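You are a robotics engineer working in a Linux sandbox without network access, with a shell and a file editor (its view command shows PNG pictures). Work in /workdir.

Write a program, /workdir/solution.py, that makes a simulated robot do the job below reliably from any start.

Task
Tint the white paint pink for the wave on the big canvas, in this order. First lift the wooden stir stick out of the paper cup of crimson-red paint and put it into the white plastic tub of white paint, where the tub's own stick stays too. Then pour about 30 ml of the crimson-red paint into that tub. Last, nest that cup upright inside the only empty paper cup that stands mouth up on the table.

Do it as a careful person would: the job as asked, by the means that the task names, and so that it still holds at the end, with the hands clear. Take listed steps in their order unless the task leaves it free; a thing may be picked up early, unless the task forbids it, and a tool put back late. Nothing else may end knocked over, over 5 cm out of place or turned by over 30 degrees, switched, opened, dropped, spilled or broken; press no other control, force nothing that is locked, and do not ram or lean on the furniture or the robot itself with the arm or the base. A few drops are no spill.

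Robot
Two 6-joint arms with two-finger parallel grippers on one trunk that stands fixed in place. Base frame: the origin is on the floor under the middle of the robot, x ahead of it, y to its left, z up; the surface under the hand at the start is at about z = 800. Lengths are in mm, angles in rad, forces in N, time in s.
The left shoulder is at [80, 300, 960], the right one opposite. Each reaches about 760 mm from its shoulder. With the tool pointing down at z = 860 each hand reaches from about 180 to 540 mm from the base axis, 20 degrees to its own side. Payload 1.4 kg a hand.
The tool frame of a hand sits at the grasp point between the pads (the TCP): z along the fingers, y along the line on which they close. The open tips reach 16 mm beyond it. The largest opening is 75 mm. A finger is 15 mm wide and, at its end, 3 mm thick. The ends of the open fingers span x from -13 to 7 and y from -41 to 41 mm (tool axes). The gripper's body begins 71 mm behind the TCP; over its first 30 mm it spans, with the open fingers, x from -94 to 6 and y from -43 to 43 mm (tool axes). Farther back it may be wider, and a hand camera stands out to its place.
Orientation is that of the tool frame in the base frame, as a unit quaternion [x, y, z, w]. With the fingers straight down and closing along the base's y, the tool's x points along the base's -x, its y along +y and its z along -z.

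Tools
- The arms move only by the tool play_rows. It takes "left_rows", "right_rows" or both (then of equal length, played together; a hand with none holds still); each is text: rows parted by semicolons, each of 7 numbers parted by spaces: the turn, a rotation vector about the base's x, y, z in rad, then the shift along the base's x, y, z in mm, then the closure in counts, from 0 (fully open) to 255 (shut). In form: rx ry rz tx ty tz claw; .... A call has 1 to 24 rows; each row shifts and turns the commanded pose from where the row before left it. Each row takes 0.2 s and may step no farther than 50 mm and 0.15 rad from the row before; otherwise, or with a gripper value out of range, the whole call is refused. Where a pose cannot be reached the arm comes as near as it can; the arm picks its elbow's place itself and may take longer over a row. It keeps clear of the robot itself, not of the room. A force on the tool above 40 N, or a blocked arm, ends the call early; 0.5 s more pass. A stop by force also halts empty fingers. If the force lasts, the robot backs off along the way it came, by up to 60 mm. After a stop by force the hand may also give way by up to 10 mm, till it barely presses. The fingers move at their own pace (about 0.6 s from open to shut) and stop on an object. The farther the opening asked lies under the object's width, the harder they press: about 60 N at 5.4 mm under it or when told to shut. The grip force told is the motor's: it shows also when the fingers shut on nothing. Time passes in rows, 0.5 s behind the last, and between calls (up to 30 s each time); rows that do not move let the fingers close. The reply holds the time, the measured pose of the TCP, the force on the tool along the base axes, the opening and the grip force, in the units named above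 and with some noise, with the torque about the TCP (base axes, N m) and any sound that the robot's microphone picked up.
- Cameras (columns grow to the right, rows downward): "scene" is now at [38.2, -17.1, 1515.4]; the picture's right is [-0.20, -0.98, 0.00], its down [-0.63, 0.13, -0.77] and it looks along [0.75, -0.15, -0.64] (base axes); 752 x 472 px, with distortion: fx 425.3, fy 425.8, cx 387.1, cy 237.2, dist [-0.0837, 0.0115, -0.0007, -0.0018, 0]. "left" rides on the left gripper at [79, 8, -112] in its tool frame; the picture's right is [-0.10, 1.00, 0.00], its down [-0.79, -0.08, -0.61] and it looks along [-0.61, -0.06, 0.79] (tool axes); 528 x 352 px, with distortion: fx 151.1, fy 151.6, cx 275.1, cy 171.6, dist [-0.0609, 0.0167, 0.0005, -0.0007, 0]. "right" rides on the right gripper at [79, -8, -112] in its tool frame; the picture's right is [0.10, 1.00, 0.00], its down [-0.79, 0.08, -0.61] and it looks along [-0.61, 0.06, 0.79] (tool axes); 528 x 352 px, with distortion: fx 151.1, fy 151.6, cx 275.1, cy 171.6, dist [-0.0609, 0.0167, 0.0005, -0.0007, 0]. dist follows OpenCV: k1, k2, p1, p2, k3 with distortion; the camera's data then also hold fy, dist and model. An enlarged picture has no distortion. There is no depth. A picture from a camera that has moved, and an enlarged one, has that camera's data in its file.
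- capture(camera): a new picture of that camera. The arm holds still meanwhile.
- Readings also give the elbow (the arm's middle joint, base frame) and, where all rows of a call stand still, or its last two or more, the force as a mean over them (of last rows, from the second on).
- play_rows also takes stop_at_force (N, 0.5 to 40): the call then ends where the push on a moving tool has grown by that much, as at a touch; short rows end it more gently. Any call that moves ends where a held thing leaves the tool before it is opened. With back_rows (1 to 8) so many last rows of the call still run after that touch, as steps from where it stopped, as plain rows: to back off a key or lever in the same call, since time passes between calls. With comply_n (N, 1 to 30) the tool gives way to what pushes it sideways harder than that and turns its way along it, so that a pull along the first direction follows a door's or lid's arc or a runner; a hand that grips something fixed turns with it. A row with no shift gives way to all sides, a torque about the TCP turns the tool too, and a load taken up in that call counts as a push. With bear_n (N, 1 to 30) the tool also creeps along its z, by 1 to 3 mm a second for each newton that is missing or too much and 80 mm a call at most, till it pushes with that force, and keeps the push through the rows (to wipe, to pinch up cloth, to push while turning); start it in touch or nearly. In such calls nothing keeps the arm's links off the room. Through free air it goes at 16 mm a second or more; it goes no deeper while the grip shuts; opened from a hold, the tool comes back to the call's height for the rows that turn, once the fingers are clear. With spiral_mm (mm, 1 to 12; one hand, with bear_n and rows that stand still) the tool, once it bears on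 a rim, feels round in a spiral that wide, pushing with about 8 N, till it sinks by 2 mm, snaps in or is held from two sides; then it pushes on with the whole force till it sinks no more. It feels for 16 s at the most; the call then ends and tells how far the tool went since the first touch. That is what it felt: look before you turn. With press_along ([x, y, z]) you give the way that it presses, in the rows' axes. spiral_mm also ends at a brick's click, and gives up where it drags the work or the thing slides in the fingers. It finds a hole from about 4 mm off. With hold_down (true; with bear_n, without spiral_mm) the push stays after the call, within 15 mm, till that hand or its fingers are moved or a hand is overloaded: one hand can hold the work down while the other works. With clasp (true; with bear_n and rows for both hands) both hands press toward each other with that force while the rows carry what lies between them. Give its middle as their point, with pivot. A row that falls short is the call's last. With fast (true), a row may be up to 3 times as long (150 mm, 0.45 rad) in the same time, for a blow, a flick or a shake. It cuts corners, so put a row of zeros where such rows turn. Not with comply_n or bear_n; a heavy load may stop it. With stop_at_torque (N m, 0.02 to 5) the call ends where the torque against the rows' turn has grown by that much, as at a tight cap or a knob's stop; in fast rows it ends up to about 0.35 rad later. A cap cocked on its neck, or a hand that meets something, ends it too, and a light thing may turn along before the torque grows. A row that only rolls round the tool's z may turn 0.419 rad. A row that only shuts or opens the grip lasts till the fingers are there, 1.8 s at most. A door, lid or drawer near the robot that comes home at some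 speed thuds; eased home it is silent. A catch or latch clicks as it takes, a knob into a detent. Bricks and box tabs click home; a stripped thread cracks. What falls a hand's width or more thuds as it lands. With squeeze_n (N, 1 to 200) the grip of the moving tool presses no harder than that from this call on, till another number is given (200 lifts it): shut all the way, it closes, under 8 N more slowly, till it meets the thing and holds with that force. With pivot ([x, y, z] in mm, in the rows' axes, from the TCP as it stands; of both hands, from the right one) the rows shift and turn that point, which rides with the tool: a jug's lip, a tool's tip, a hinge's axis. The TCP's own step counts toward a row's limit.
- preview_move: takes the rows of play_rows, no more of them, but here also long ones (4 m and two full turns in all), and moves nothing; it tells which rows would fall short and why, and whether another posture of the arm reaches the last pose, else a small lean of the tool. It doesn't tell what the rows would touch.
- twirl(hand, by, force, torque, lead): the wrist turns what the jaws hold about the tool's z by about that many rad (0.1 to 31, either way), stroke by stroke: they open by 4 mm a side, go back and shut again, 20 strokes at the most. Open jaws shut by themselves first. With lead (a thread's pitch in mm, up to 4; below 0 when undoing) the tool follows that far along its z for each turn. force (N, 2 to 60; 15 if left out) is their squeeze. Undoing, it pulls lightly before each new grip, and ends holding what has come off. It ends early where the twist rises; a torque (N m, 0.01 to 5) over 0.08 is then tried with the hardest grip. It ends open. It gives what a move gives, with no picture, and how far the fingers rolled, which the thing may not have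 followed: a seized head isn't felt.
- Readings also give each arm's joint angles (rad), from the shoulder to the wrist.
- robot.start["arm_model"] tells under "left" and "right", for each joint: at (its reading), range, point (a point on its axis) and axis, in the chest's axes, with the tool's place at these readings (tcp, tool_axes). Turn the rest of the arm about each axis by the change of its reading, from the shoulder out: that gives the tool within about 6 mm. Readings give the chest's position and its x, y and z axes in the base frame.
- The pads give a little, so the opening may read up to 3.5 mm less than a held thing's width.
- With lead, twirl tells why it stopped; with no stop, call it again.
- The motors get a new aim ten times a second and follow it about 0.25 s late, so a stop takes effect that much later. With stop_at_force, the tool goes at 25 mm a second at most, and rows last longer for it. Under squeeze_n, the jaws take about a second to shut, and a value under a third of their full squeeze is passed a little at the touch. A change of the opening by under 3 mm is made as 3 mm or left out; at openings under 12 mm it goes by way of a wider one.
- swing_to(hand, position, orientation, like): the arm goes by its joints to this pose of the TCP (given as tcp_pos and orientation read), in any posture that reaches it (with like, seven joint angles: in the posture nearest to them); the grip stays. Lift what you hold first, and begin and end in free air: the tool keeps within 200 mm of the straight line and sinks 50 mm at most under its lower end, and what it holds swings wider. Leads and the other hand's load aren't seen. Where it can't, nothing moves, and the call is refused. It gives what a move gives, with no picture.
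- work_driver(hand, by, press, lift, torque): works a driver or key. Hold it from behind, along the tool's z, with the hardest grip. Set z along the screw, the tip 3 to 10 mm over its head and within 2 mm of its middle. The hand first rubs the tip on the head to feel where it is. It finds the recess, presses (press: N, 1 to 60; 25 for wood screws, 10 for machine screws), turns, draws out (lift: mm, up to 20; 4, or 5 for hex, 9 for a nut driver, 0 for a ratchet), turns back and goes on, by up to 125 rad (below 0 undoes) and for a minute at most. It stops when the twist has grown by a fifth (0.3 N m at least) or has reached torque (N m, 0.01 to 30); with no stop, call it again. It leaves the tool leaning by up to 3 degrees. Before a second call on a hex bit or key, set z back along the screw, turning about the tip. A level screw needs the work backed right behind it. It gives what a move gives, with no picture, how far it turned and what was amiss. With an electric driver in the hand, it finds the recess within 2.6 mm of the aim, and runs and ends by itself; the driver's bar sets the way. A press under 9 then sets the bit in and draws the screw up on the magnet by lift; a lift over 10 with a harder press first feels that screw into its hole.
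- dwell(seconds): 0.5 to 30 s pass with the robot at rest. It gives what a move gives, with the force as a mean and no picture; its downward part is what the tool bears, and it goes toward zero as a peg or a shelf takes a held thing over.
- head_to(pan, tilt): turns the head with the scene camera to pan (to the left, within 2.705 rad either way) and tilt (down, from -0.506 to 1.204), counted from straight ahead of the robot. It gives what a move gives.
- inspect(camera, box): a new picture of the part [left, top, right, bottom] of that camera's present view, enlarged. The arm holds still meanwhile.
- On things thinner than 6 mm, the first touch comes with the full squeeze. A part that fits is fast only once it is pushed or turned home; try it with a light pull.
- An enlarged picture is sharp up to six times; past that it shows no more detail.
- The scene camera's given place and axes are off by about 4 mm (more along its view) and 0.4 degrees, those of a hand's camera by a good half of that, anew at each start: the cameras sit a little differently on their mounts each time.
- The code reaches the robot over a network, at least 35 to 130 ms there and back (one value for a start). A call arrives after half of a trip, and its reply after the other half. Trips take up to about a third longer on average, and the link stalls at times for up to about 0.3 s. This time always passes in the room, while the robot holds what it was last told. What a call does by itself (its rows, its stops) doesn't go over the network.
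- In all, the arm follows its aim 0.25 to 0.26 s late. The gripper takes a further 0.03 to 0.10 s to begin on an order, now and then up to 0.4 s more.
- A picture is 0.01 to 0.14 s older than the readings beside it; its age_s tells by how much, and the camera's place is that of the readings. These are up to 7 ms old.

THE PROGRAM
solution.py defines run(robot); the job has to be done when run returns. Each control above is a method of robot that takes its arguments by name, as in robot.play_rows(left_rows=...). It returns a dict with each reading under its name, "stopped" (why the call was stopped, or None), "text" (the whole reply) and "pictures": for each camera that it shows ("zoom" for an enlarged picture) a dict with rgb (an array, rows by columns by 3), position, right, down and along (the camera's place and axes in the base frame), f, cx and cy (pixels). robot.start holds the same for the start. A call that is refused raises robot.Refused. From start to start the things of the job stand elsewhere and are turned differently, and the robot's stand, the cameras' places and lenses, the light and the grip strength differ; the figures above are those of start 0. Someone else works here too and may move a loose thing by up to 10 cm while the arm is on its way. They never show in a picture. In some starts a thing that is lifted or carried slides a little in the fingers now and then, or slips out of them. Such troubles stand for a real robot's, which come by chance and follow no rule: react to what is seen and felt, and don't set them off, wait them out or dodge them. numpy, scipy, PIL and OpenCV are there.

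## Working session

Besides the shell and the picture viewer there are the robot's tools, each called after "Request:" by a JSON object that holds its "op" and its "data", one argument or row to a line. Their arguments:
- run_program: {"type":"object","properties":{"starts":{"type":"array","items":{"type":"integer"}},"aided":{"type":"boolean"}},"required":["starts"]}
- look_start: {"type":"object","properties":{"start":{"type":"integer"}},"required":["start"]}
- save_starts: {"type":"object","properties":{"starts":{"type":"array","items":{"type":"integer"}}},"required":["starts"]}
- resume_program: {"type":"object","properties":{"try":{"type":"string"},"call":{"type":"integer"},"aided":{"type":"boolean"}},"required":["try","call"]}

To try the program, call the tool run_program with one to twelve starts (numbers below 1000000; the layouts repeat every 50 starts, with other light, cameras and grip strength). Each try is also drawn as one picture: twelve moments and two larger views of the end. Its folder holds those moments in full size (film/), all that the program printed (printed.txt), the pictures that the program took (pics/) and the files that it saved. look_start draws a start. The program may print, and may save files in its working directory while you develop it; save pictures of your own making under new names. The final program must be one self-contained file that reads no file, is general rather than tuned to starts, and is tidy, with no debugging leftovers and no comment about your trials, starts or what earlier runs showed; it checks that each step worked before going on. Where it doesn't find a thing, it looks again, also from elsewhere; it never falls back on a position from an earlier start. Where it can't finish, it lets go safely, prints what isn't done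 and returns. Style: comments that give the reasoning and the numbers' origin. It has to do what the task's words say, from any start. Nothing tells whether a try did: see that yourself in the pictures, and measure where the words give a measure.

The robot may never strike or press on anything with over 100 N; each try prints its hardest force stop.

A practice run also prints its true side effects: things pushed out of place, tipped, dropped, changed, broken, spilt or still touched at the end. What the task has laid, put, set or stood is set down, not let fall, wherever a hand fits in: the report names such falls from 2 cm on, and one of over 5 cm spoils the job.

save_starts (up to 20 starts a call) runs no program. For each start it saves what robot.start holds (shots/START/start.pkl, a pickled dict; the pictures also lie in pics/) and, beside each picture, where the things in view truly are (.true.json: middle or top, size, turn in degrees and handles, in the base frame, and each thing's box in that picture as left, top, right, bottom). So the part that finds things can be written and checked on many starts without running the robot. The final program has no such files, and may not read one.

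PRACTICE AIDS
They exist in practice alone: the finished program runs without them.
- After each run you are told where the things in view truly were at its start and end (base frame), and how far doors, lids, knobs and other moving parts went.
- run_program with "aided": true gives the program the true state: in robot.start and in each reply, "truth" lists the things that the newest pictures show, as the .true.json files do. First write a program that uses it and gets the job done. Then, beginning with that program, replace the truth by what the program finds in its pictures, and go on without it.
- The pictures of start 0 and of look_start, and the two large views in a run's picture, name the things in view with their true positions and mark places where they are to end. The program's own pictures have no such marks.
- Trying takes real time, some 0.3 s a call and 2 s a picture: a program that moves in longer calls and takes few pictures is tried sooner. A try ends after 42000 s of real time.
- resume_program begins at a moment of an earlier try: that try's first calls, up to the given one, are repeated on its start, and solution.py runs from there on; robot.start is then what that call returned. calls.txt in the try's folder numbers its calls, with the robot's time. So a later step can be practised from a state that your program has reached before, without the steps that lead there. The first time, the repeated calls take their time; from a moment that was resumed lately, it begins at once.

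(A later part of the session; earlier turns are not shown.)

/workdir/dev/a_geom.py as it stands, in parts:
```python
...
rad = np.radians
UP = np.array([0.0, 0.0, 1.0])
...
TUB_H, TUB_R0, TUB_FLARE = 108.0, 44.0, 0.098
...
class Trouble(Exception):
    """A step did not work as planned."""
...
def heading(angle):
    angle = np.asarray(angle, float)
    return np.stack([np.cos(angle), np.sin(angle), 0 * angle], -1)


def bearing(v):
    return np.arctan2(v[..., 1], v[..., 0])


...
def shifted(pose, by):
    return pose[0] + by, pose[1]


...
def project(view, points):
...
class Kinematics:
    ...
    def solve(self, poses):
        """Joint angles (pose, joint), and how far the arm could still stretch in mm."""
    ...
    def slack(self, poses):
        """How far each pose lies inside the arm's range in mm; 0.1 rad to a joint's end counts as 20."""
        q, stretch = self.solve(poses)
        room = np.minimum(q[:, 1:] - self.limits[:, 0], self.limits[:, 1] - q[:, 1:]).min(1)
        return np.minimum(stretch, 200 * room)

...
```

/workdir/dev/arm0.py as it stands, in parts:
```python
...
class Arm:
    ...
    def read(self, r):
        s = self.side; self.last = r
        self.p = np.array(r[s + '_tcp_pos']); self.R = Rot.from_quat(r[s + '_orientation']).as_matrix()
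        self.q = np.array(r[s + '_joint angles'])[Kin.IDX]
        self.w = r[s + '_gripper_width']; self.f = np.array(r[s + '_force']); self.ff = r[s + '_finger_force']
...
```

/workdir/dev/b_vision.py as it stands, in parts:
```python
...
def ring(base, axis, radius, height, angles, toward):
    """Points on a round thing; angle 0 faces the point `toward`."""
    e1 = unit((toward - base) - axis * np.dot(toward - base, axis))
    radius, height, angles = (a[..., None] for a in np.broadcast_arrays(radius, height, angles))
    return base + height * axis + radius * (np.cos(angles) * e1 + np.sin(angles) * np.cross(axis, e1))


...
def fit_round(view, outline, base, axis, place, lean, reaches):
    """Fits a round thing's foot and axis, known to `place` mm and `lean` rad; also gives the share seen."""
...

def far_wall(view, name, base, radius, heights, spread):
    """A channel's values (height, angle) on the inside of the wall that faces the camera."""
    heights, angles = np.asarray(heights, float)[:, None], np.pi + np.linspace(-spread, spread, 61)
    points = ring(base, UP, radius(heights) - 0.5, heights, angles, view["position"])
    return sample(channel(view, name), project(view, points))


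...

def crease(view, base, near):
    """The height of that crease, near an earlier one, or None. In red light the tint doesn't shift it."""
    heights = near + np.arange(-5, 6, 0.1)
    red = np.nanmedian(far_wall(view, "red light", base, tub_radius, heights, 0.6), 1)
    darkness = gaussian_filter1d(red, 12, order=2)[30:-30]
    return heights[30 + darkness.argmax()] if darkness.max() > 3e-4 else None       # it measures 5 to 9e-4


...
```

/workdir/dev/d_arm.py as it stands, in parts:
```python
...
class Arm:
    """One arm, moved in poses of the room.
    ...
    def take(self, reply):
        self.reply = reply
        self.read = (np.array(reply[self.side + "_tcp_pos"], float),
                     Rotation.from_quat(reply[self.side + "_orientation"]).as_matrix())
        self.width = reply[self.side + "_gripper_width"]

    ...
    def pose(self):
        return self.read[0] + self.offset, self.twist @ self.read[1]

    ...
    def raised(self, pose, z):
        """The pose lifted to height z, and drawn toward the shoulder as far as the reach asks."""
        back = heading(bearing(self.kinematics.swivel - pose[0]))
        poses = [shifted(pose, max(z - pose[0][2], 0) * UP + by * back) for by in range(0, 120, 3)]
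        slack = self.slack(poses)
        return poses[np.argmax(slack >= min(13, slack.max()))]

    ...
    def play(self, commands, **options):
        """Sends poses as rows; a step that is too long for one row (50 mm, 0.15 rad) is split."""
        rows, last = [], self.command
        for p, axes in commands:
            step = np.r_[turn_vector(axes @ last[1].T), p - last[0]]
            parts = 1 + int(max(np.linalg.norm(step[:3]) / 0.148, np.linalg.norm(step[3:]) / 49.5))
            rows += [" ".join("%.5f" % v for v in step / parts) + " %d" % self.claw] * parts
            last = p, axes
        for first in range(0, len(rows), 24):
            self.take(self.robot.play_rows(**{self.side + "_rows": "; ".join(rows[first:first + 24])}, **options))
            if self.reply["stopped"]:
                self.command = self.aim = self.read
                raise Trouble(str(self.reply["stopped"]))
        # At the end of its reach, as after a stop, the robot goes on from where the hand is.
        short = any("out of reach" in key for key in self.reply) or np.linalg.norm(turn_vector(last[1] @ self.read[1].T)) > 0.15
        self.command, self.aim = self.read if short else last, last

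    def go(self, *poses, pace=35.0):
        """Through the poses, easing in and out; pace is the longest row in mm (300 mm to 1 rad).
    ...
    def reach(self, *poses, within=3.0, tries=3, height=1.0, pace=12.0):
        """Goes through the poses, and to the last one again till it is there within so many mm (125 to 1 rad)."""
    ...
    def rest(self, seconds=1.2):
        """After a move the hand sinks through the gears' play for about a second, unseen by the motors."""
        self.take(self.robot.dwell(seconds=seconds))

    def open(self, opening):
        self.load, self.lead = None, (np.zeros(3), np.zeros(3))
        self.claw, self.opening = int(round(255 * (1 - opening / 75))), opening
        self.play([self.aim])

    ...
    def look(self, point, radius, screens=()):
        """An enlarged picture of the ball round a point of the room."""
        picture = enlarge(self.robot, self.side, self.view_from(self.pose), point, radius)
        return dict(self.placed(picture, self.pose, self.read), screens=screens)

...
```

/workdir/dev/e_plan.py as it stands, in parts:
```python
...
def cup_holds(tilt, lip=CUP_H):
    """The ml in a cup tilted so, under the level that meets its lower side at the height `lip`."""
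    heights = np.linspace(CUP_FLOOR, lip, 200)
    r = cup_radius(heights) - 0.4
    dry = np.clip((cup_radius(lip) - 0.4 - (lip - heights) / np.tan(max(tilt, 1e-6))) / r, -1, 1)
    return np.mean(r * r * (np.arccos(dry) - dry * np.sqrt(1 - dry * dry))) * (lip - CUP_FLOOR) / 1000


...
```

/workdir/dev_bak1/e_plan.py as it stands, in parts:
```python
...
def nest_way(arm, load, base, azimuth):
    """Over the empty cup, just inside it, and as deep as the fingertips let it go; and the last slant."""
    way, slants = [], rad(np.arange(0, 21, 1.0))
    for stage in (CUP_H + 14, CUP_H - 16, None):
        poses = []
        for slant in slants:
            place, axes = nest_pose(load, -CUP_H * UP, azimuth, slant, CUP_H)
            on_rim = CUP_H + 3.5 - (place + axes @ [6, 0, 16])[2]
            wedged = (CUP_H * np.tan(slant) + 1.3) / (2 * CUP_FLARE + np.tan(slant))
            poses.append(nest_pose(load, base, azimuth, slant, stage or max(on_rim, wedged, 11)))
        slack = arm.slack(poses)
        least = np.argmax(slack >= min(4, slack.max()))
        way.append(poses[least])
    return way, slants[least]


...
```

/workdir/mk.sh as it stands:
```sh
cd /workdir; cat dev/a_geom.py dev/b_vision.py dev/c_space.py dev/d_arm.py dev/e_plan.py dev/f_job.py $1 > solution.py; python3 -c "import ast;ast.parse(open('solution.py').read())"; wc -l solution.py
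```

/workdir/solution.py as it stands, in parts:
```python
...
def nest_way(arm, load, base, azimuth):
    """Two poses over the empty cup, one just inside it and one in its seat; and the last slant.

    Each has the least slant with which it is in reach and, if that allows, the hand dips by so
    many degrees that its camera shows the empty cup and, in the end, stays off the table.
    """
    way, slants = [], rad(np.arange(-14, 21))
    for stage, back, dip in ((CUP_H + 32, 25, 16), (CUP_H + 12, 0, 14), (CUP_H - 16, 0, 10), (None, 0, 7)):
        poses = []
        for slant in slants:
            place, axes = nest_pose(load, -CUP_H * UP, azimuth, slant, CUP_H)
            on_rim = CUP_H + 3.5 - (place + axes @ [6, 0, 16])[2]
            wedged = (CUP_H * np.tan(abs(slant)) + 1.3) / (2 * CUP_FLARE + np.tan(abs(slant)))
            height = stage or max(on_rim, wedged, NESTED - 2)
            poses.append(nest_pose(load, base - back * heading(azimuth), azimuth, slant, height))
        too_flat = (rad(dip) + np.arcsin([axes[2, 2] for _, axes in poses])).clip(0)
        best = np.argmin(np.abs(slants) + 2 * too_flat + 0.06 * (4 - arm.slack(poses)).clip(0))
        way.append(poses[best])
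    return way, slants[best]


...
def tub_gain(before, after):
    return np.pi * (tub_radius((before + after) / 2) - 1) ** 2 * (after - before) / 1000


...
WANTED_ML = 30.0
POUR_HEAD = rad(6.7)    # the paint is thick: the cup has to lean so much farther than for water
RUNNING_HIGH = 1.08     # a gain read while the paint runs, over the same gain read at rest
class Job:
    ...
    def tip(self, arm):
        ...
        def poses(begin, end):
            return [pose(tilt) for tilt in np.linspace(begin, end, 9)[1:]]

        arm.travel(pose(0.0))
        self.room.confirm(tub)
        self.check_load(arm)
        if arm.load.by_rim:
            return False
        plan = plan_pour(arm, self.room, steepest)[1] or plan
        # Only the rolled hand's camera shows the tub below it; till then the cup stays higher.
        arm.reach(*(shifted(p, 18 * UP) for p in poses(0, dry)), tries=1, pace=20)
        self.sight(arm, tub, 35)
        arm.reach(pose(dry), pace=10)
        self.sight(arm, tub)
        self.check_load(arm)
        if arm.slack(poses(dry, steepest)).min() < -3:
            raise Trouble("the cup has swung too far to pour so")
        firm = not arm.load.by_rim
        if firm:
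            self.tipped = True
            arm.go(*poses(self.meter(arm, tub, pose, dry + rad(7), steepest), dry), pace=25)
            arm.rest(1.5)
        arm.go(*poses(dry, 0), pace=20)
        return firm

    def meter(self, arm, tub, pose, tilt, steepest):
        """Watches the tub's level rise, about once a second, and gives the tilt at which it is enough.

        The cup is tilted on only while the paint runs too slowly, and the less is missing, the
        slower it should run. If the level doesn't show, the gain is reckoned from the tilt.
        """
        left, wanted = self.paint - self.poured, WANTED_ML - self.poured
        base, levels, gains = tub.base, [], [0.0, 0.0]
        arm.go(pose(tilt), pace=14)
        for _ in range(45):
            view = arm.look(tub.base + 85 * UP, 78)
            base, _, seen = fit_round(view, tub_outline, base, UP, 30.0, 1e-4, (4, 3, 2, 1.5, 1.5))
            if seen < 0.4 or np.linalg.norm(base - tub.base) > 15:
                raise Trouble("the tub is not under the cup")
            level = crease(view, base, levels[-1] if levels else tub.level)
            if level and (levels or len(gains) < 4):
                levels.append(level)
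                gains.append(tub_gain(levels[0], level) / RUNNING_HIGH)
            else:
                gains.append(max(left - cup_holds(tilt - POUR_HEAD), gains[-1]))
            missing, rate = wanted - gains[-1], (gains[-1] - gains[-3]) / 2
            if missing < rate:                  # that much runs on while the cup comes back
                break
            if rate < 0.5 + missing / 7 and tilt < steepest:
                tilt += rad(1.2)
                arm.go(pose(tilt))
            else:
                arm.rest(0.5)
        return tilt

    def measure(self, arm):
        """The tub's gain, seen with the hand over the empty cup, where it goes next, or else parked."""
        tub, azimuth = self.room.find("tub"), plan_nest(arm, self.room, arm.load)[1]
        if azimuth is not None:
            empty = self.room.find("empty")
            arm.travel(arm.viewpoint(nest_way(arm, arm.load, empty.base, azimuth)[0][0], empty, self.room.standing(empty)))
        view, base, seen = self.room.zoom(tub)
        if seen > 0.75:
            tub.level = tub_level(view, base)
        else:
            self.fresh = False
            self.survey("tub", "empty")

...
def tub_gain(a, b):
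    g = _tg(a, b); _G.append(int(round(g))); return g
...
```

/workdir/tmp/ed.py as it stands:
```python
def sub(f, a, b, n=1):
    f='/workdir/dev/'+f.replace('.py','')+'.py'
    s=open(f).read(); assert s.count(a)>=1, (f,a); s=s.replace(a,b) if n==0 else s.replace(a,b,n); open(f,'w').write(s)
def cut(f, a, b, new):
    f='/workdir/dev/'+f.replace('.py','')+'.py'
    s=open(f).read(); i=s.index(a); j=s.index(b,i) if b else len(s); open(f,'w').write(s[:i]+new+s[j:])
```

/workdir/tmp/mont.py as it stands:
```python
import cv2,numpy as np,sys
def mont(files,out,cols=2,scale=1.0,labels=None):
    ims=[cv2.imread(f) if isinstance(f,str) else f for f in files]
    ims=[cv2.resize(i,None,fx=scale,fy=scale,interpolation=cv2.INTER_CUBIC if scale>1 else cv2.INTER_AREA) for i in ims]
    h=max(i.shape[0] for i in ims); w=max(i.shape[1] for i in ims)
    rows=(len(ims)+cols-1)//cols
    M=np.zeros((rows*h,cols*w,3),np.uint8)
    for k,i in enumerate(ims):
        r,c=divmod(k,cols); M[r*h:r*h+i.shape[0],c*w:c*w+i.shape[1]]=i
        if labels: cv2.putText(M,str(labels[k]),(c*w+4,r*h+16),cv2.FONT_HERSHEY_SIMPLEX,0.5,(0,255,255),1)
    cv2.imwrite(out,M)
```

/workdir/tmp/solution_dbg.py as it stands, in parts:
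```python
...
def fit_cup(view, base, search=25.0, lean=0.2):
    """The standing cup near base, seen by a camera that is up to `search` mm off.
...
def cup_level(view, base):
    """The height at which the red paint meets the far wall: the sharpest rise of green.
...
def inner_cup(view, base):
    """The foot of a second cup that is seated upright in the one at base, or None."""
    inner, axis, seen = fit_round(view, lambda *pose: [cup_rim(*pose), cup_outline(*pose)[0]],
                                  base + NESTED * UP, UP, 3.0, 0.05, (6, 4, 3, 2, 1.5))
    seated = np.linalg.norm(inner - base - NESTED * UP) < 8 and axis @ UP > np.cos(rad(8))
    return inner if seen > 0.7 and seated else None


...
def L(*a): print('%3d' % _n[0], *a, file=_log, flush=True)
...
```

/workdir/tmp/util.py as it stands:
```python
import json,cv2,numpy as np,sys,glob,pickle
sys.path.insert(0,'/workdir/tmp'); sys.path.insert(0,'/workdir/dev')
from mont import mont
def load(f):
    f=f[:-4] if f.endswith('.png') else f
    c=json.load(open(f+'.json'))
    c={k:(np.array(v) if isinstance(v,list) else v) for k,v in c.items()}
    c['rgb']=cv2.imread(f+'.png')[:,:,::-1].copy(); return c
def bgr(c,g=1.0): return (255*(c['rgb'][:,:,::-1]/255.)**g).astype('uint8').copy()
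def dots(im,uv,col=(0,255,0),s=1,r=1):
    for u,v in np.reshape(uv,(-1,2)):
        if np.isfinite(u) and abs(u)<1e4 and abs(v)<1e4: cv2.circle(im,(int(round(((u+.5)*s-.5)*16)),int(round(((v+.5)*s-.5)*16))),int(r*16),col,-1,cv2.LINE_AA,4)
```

```bash
cd /workdir && cat > tmp/chk.py <<'EOF'
from util import *
import re
for _f in ('a_geom','b_vision','e_plan'): exec(open(f'/workdir/dev/{_f}.py').read())
res=[]
for run in sorted(sum((glob.glob('runs/%03d_start*'%int(a)) for a in sys.argv[1:]),[])):
    log=open(run+'/log.txt').read()
    m=re.findall(r"'nested red', \[(\S+), (\S+)\]",log); p=re.findall(r' poured ([\d.]+)\n',log); q=re.findall(r'meter: paint (\d+)',log)
    if not m or not p: continue
    b=np.array([float(m[-1][0]),float(m[-1][1]),800.]); best=None
    fs=sorted(glob.glob(run+'/pics/*.png')); i=max(k for k,f in enumerate(fs) if 'scene' in f)
    for f in fs[i+1:]:
        v=load(f); uv=project(v,b+55*UP)
        if np.linalg.norm(uv-np.array(v['rgb'].shape[1::-1])/2)<90:
            base,_,s=fit_cup(v,b,lean=1e-4); inner=inner_cup(v,base)
            if inner is not None: best=cup_level(v,inner)
    if best: res.append((float(q[0])-cup_holds(0,best),float(p[-1]))); print(run[5:],'level %.1f cup lost %.1f tub gained %.1f'%(best,*res[-1]))
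r=np.array(res); print(np.median(r,0),np.median(r[:,0]-r[:,1]))
EOF
python3 tmp/chk.py 37 38 39 45
```

```text
037_start32 level 36.8 cup lost 20.1 tub gained 32.3
037_start50 level 21.7 cup lost 60.8 tub gained 28.4
037_start60 level 24.2 cup lost 53.8 tub gained 28.4
037_start65 level 23.1 cup lost 66.5 tub gained 25.3
037_start70 level 23.2 cup lost 40.2 tub gained 29.2
037_start71 level 25.5 cup lost 42.6 tub gained 26.8
037_start79 level 28.4 cup lost 36.3 tub gained 30.7
037_start83 level 24.4 cup lost 37.3 tub gained 26.8
037_start87 level 24.9 cup lost 61.1 tub gained 25.3
037_start88 level 25.6 cup lost 56.3 tub gained 26.8
038_start104 level 25.7 cup lost 42.1 tub gained 29.2
038_start110 level 25.0 cup lost 31.8 tub gained 26.1
038_start120 level 22.4 cup lost 68.2 tub gained 26.1
038_start137 level 29.6 cup lost 37.2 tub gained 26.0
038_start138 level 30.5 cup lost 34.9 tub gained 27.6
038_start70 level 26.0 cup lost 33.3 tub gained 26.8
039_start160 level 24.3 cup lost 52.5 tub gained 32.3
039_start170 level 22.7 cup lost 39.4 tub gained 31.5
039_start187 level 25.5 cup lost 50.6 tub gained 27.6
039_start188 level 25.2 cup lost 47.3 tub gained 29.9
039_start51 level 21.8 cup lost 68.6 tub gained 29.9
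039_start55 level 27.1 cup lost 37.6 tub gained 28.4
039_start56 level 45.7 cup lost -9.2 tub gained 33.8
039_start57 level 25.1 cup lost 39.6 tub gained 31.5
039_start58 level 37.2 cup lost 27.0 tub gained 30.7
039_start59 level 37.9 cup lost 7.1 tub gained 28.4
039_start61 level 23.3 cup lost 51.0 tub gained 30.7
045_start52 level 23.1 cup lost 60.5 tub gained 29.2
045_start54 level 36.5 cup lost 19.9 tub gained 28.4
045_start62 level 24.7 cup lost 49.6 tub gained 26.8
045_start63 level 20.6 cup lost 65.5 tub gained 28.4
045_start64 level 23.8 cup lost 46.8 tub gained 31.5
045_start66 level 37.2 cup lost 21.0 tub gained 31.5
045_start67 level 45.9 cup lost 1.3 tub gained 42.3
045_start68 level 45.5 cup lost 6.4 tub gained 34.6
045_start70 level 22.5 cup lost 41.9 tub gained 28.4
[41.07110247 28.4       ] 12.045700872984964
```

```bash
cd /workdir && for d in runs/03[5-9]_start* runs/045_start*; do python3 - $d <<'EOF'
import sys,re
d=sys.argv[1]
try: L=open(d+'/log.txt').read().split('\n')
except: sys.exit()
s=[l for l in L if ' sight ' in l]; r=[l for l in L if ' reach ' in l and 'slack' in l]
g=[]
for i,l in enumerate(L):
    if re.search(r' shut . [56]\d',l):
        p=[x for x in L[:i] if ' reach ' in x]
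        if p and ' sight ' in L[i-1]+L[i-2]: g.append(p[-1].split()[-1])
n=[x.split()[-1] for x in r[-5:-1]]
m=re.search(r'off (\[.*?\]) twist (\[.*?\])',s[-1]); print(d[5:8],d[14:].rjust(3),m[1].ljust(20),m[2].ljust(18),'grasp',*g,'nest',*n)
EOF
done
```

```text
035  21 [-13.8   0.8   0.9]  [-2.  -1.7 -0. ]   grasp 45 nest 45 171 180 178
035  24 [ 5.7  5.4 -8.5]     [1.  1.3 0. ]      grasp 1 nest 1 78 70 76
035  25 [-4.6  0.8 -2. ]     [ 1.3 -1.1  0. ]   grasp 54 nest 54 121 107 112
036  27 [ 10.8   8.6 -27.2]  [ 3.9  7.1 -0.1]   grasp 66 nest 109 96 107 117
036  28 [  8.5   5.3 -17.4]  [ 1.5  4.  -0. ]   grasp 53 nest 64 48 59 68
036  29 [-4.  -3.7 -7.2]     [ 6.   0.8 -0.1]   grasp 61 34 nest 18 7 8 10
036  31 [ -0.    7.4 -12.4]  [-2.3  4.1  0. ]   grasp 65 nest 134 121 129 135
036  32 [-3.9  6.5 -8.9]     [0.1 1.1 0. ]      grasp 75 nest 105 88 75 109
036  34 [ 4.6 -2.7  0.1]     [ 1.9 -0.2 -0. ]   grasp 45 nest 54 40 45 55
036  35 [-0.6  2.2  2.8]     [-1.3 -2.1 -0. ]   grasp 45 nest 7 6 6 4
036  36 [ 10.4   0.3 -13.6]  [-0.8  4.1  0. ]   grasp 34 nest 57 45 57 66
036  39 [6.2 5.4 1.3]        [-1.7 -0.5 -0. ]   grasp 61 nest 8 7 7 7
037  32 [ -5.6   5.6 -10.8]  [ 0.1  2.6 -0. ]   grasp 66 nest 8 7 4 3
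037  50 [ -6.5  -3.9 -10.3]  [ 1.8  1.1 -0. ]   grasp 48 37 nest 6 3 7 5
037  60 [  2.1   5.8 -14. ]  [-0.9  1.9 -0. ]   grasp 14 nest 4 6 6 5
037  65 [  3.5   1.9 -14.5]  [-0.1  2.4 -0. ]   grasp 45 39 nest 7 6 4 5
037  70 [  8.8   7.2 -17.5]  [ 1.4  4.  -0. ]   grasp 13 111 nest 6 6 5 4
037  71 [-1.  -6.3 -5.5]     [-1.8 -0.4 -0. ]   grasp 44 nest 4 2 4 5
037  79 [-1.6  3.  -6. ]     [ 5. -1. -0.]      grasp 65 35 25 nest 4 5 7 5
037  83 [-10.5  -9.6  -6.8]  [-1.9 -0.3 -0. ]   grasp 10 nest 4 4 6 5
037  87 [  7.9   2.5 -19.3]  [-0.4  3.3 -0. ]   grasp 42 nest 5 6 6 3
037  88 [ 3.3 17.1  1.9]     [-1.2 -1.   0. ]   grasp 29 nest 5 7 7 5
038 104 [-0.9  7.3  2.5]     [ 1.5 -0.5 -0. ]   grasp 25 nest 28 9 20 26
038 110 [ 13.1   1.1 -12.7]  [-0.2  3.4  0. ]   grasp 16 nest 6 6 6 6
038 120 [-10.   10.5 -16.5]  [ 1.4  2.2 -0. ]   grasp 14 95 nest 9 8 5 4
038 137 [-16.9   9.5 -23.3]  [-0.4  3.9  0. ]   grasp 41 nest 5 4 4 7
038 138 [-3.7 -3.   2.6]     [-1.6 -1.1  0. ]   grasp 29 nest 4 6 3 4
038  70 [ 21.8   4.1 -19.4]  [ 1.7  4.3 -0. ]   grasp 13 111 nest 4 7 6 3
039 160 [  3.5  -0.8 -12.1]  [-0.5  2.1 -0. ]   grasp 13 nest 9 5 7 7
039 170 [  5.7  -4.  -16.8]  [ 1.1  2.6 -0. ]   grasp 5 103 nest 10 4 9 4
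039 187 [  6.1  -4.  -20.3]  [-0.3  3.6 -0. ]   grasp 42 nest 7 6 6 5
039 188 [-7.8  0.9  1.2]     [-1.4 -1.3 -0. ]   grasp 28 nest 4 5 2 3
039  51 [ 15.4   1.1 -19.6]  [ 1.7  4.2 -0. ]   grasp 16 nest 48 35 46 52
039  53 [-13.5   4.8 -30.8]  [ 2.3  5.7 -0.2]   grasp 26 nest 69 7 67 12
039  55 [ -2.4 -10.7   4.1]  [ 2.7 -2.6 -0.1]   grasp 12 nest 14 5 7 13
039  56 [ 1.6 -6.  -7.9]     [-3.7  0.7 -0.1]   grasp 28 nest 69 60 71 78
039  57 [5.6 4.6 3.8]        [-1.9 -0.5  0. ]   grasp 27 nest 43 25 35 41
039  58 [-7.1 -6.5  6.1]     [ 0.3 -1.4 -0. ]   grasp 47 nest 48 34 44 53
039  59 [ 8.7 17.5  1.2]     [-1.6 -1.4  0. ]   grasp 37 nest 34 17 24 32
039  61 [  5.    3.4 -12.3]  [ 0.6  2.6 -0. ]   grasp 49 nest 13 6 6 6
045  52 [-7.   2.7  0.2]     [-2.3  0.8 -0. ]   grasp 30 122 nest 17 7 7 6
045  53 [-16.4  10.7 -35.1]  [ 3.8  7.1 -0.1]   grasp 21 nest 52 67 9 5
045  54 [-1.9 -1.5  3.2]     [ 1.3 -0.9 -0. ]   grasp 24 nest 90 24 7 16
045  62 [  2.9  -0.2 -12.6]  [-0.3  2.5 -0. ]   grasp 76 nest 137 51 34 45
045  63 [  0.3   0.7 -20.4]  [ 0.4  4.3 -0. ]   grasp 15 nest 73 43 25 34
045  64 [3.4 3.2 3.4]        [ 1.1 -1.2 -0. ]   grasp 30 nest 91 27 9 17
045  66 [-1.  -8.1  8.1]     [ 1.4 -2.3 -0. ]   grasp 17 nest 72 90 79 88
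045  67 [ 6.1  0.5 -3.4]     [0.1 0.6 0. ]      grasp 64 nest 122 81 69 81
045  68 [ 12.5   8.2 -11.6]  [ 4.8  2.6 -0.1]   grasp 76 nest 114 79 65 77
045  70 [ 10.1   3.8 -16.4]  [ 1.4  3.7 -0. ]   grasp 13 94 nest 35 7 8 8Traceback (most recent call last):
  File "<stdin>", line 12, in <module>
IndexError: list index out of range
```

```bash
cd /workdir/tmp && python3 - <<'EOF'
from ed import *
sub('b_vision', '''def far_wall(view, name, base, radius, heights, spread):''', '''def far_wall(view, name, base, radius, heights, spread, axis=UP):''')
sub('b_vision', '''    points = ring(base, UP, radius(heights) - 0.5, heights, angles, view["position"])''', '''    points = ring(base, axis, radius(heights) - 0.5, heights, angles, view["position"])''')
sub('b_vision', 'def crease(view, base, near):', 'def crease(view, base, axis, near):')
sub('b_vision', 'base, tub_radius, heights, 0.6), 1)', 'base, tub_radius, heights, 0.6, axis), 1)')
cut('f_job', '    def meter(self', '    def measure(self', '''    def meter(self, arm, tub, pose, tilt, steepest):
        """Watches the tub's level rise, about once a second, and gives the tilt at which it is enough.

        The gain that is seen and the one reckoned from the tilt are each good to 2 ml or so, and
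        their mean counts. The cup is tilted on only while the paint runs too slowly, and the less
        is missing, the slower it should run.
        """
        left, wanted = self.paint - self.poured, WANTED_ML - self.poured
        base, levels, gains = tub.base, [], [0.0, 0.0]
        arm.go(pose(tilt), pace=14)
        for _ in range(45):
            view = arm.look(tub.base + 85 * UP, 78)
            foot, axis, seen = fit_round(view, tub_outline, base, UP, 30.0, 0.02, (4, 3, 2, 1.5, 1.5))
            base = foot + TUB_H * (axis - UP)
            if seen < 0.4 or np.linalg.norm(base - tub.base) > 15:
                raise Trouble("the tub is not under the cup")
            level = crease(view, foot, axis, levels[-1] if levels else tub.level)
            reckoned = left - cup_holds(tilt - POUR_HEAD)
            if level and (levels or len(gains) < 4):
                levels.append(level)                # no paint runs yet at the first three looks
                gains.append(tub_gain(np.median(levels[:3]), level) / RUNNING_HIGH)
            else:
                gains.append(max(reckoned, gains[-1]))
            missing, rate = wanted - (gains[-1] + reckoned) / 2, (gains[-1] - gains[-3]) / 2
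            if missing < rate / 2:                  # that much runs on while the cup comes back
                break
            if rate < 0.5 + missing / 7 and tilt < steepest:
                tilt += rad(1.2)
                arm.go(pose(tilt))
            else:
                arm.rest(0.5)
        return tilt

''')
sub('f_job', '''        arm.reach(*(shifted(p, 18 * UP) for p in poses(0, dry)), tries=1, pace=20)''',
 '''        arm.reach(*(arm.raised(p, p[0][2] + 18) for p in poses(0, dry)), tries=1, pace=20)''')
sub('f_job', 'arm.go(*poses(dry, 0), pace=20)', 'arm.go(*(arm.raised(p, 0) for p in poses(dry, 0)), pace=20)')
sub('e_plan', '''        best = np.argmin(np.abs(slants) + 2 * too_flat + 0.06 * (4 - arm.slack(poses)).clip(0))''',
'''        slack = arm.slack(poses)
        best = np.argmin(np.abs(slants) + 2 * too_flat + 0.02 * (11 - slack).clip(0) + 0.04 * (5 - slack).clip(0))''')
sub('e_plan', '''    Each has the least slant with which it is in reach and, if that allows, the hand dips by so
    many degrees that its camera shows the empty cup and, in the end, stays off the table.''',
'''    Each has the least slant that leaves the arm 11 mm of stretch, as it gets unsteady with less.
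    If the reach allows, the hand dips by so many degrees that its camera shows the empty cup and,
    in the end, stays off the table.''')
EOF
cd ..; cat dev/a_geom.py dev/b_vision.py dev/c_space.py dev/d_arm.py > solution.py && cat >> solution.py <<'EOF'

import pickle
np.set_printoptions(suppress=True, precision=0, linewidth=200)
def cup(r):
    return np.array([t for t in r['truth'] if isinstance(t, dict) and t.get('name') == 'magenta paint cup'][0]['centre'])
class R:
    def __init__(s, r): s.r = r; s.start = pickle.load(open('/workdir/shots/53/start.pkl', 'rb'))
    def __getattr__(s, k): return getattr(s.r, k)
def run(robot):
    arm = Arm(R(robot), 'left'); K = arm.kinematics
    def show(tag, r):
        arm.take(r); print(tag, 'STOP' if r['stopped'] else '', arm.read[0], 'true', cup(r) - arm.read[0], 'sl %.1f' % K.solve([arm.read])[1][0], 'F', np.array(r['left_force']), r['left_joint angles'][1:5], [k for k in r if 'reach' in k])
    for i in range(4): show('dwell', robot.dwell(seconds=0.5))
    out = heading(bearing(arm.read[0] - K.swivel))
    for tag, d, n in (('up', 3 * UP, 4), ('up', 3 * UP, 4), ('dn', -3 * UP, 4), ('dn', -3 * UP, 4), ('in', -1 * out, 4), ('in', -1 * out, 4), ('up', 3 * UP, 4), ('in', -2 * out, 4), ('in', -3 * out, 8)):
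        show(tag, robot.play_rows(left_rows='; '.join(['0 0 0 %f %f %f 255' % tuple(d)] * n)))
        show('   ', robot.dwell(seconds=1))
EOF
```

```text
(no output)
```

Request:
{"op": "resume_program", "data": {
  "try": "045_start53",
  "call": 170,
  "aided": true
}}

```text
start 53: the program ran to its end; ended at 256 s after 22 calls; force stops 4, the hardest at 54 N; side effects: magenta cup is still touched; picture: runs/047_start53/film.png
truly, at the start (base frame, mm): magenta stir stick middle [625.0, -112.0, 867.0], turned 148.0 degrees; white paint tub middle [460.0, -185.0, 854.0], turned 90.0 degrees; magenta paint cup middle [643.0, -123.0, 839.0], turned 90.0 degrees; empty paper cup middle [759.0, 79.0, 839.0], turned -49.0 degrees; white stir stick middle [457.0, -176.0, 861.0], turned 109.0 degrees; upturned paper cup middle [604.0, -228.0, 839.0], turned -50.0 degrees; airbrush trigger middle [462.0, -35.0, 811.0], slid to -0.0 (shut 0.0, open 3.0); airbrush middle [472.0, -8.0, 808.0], turned 179.0 degrees; blue stir stick middle [708.0, -68.0, 867.0], turned -173.0 degrees; blue paint cup middle [729.0, -66.0, 839.0], turned 90.0 degrees; large wet canvas middle [800.0, -500.0, 893.0], turned 90.0 degrees
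truly, at the end (base frame, mm): magenta stir stick middle [469.0, -165.0, 865.0], turned 128.0 degrees; white paint tub middle [460.0, -185.0, 854.0], turned 90.0 degrees; magenta paint cup middle [673.0, 109.0, 964.0], turned 116.0 degrees; empty paper cup middle [750.0, 82.0, 839.0], turned -47.0 degrees; blue stir stick middle [708.0, -67.0, 867.0], turned -174.0 degrees; blue paint cup middle [729.0, -66.0, 839.0], turned 90.0 degrees; violet stir stick middle [834.0, -82.0, 867.0], turned 167.0 degrees; airbrush middle [472.0, -8.0, 808.0], turned 179.0 degrees; violet paint cup middle [855.0, -87.0, 839.0], turned 90.0 degrees; airbrush trigger middle [462.0, -35.0, 811.0], slid to -0.0 (shut 0.0, open 3.0); white stir stick middle [456.0, -177.0, 862.0], turned 109.0 degrees; purple stir stick middle [939.0, -105.0, 866.0], turned 154.0 degrees; upturned paper cup middle [604.0, -228.0, 839.0], turned -50.0 degrees; purple paint cup middle [959.0, -114.0, 839.0], turned 90.0 degrees
truly, parts that move: airbrush trigger slides from 0 (shut) to 3 (open) mm: -0 at the start, -0 to -0 on the way, -0 at the end; relief valve pull knob slides from 0 (shut) to 5 (open) mm: -0 at the start, -0 to -0 on the way, -0 at the end
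dwell  [ 709.   80. 1065.] true [  5.  13. -61.] sl 5.6 F [10. -5.  1.] [0.977, 0.0, 0.536, 0.396] []
dwell  [ 709.   80. 1065.] true [  5.  13. -60.] sl 5.7 F [10. -4.  2.] [0.977, 0.0, 0.536, 0.396] []
dwell  [ 709.   80. 1065.] true [  5.  13. -60.] sl 5.6 F [10. -3.  3.] [0.977, 0.0, 0.536, 0.396] []
dwell  [ 709.   80. 1065.] true [  5.  13. -60.] sl 5.6 F [ 9. -5.  1.] [0.977, 0.0, 0.536, 0.396] []
up STOP [ 705.   83. 1032.] true [ -6.  16. -70.] sl 4.0 F [ 0.  0. -4.] [1.026, 0.0, 0.496, 0.487] []
     [ 705.   82. 1041.] true [ -2.  14. -61.] sl 4.3 F [ 4. -3. -1.] [1.018, 0.0, 0.492, 0.476] []
up STOP [ 700.   84. 1017.] true [ -6.  17. -64.] sl 4.7 F [-2.  1. -3.] [1.026, 0.0, 0.517, 0.515] []
     [ 701.   83. 1020.] true [ -4.  17. -60.] sl 4.2 F [13. -6.  2.] [1.038, 0.0, 0.49, 0.518] []
dn  [ 702.   83. 1024.] true [  5.  13. -44.] sl 8.5 F [10. -5.  3.] [0.983, 0.0, 0.606, 0.429] []
     [ 701.   83. 1021.] true [  3.  14. -57.] sl 8.8 F [10. -6.  2.] [0.983, 0.0, 0.613, 0.429] []
dn  [ 701.   83. 1001.] true [  5.  13. -56.] sl 13.9 F [11. -5.  1.] [0.97, 0.0, 0.703, 0.363] []
     [ 701.   83. 1001.] true [  5.  13. -55.] sl 13.7 F [11. -4.  1.] [0.97, 0.0, 0.705, 0.363] []
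in  [ 696.   85. 1003.] true [  6.  12. -55.] sl 17.4 F [10. -4.  1.] [0.935, 0.0, 0.761, 0.34] []
     [ 696.   85. 1003.] true [  6.  12. -55.] sl 17.5 F [ 9. -5.  1.] [0.935, 0.0, 0.761, 0.34] []
in  [ 693.   86. 1003.] true [  7.  12. -55.] sl 20.9 F [10. -4.  1.] [0.908, 0.0, 0.815, 0.312] []
     [ 693.   86. 1003.] true [  7.  12. -55.] sl 21.0 F [ 9. -4.  1.] [0.908, 0.0, 0.815, 0.312] []
up  [ 693.   85. 1031.] true [  8.  13. -53.] sl 16.7 F [-14.   7.  -4.] [0.894, 0.0, 0.752, 0.354] []
     [ 693.   86. 1032.] true [  8.  12. -53.] sl 16.9 F [-9.  4. -3.] [0.894, 0.0, 0.75, 0.36] []
in  [ 686.   89. 1018.] true [  7.  12. -54.] sl 23.4 F [ 9. -4.  2.] [0.86, 0.0, 0.845, 0.328] []
     [ 686.   89. 1017.] true [  7.  12. -54.] sl 23.2 F [ 9. -3.  2.] [0.86, 0.0, 0.845, 0.328] []
in  [ 664.   96. 1018.] true [  9.  13. -54.] sl 44.3 F [10. -4.  1.] [0.728, 0.0, 1.075, 0.23] []
     [ 664.   96. 1018.] true [  9.  13. -54.] sl 44.2 F [ 7. -3.  1.] [0.728, 0.0, 1.075, 0.23] []
```

```bash
cd /workdir/tmp && python3 - <<'EOF'
from ed import *
sub('d_arm', '''        """Sends poses as rows; a step that is too long for one row (50 mm, 0.15 rad) is split."""
        rows, last = [], self.command
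        for p, axes in commands:
''', '''        """Sends poses as rows; a step that is too long for one row (50 mm, 0.15 rad) is split.

        The arm's reach ends 5 mm short of straight. Told to go farther it may jerk and drop, so
        each pose is drawn in till 6.5 mm are left.
        """
        rows, last = [], self.command
        for (p, axes), stretch in zip(commands, self.kinematics.solve(commands)[1]):
            p = p + 1.05 * max(6.5 - stretch, 0) * heading(bearing(self.kinematics.swivel - p))
''')
sub('d_arm', "# At the end of its reach, as after a stop, the robot goes on from where the hand is.", "# At the end of a joint's range, as after a stop, the robot goes on from where the hand is.")
EOF
cd ..; sh mk.sh dev/z_dbg.py; export OMP_NUM_THREADS=1; python3 tmp/mock.py 3 10 37 & python3 tmp/mock.py 2 33 38; wait
```

```text
1670 solution.py
3 stick l az-32 p25; set az-65 p40; cup l az-12 p19; pour az-50 as-80 m18; nest az2 p18 h27 sl1 17s
2 stick l az-32 p20; set az-67 p35; cup r az-18 p19; pour az14 as80 m18; nest az20 p16 h27 sl3 18s
10 stick l az-32 p25; set az-64 p40; cup l az-13 p19; pour az-44 as-80 m18; nest az-5 p10 h33 sl9 16s
33 stick l az-32 p20; set az-46 p35; cup r az-12 p19; pour az18 as80 m18; nest az28 p11 h31 sl8 17s
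37 stick l az-32 p25; set az-65 p40; cup l az-12 p19; pour az-40 as80 m18; nest az-12 p9 h35 sl10 16s
38 stick l az-32 p25; set az-60 p40; cup l az-12 p19; pour az-40 as80 m18; nest az-13 p7 h39 sl12 18s
```

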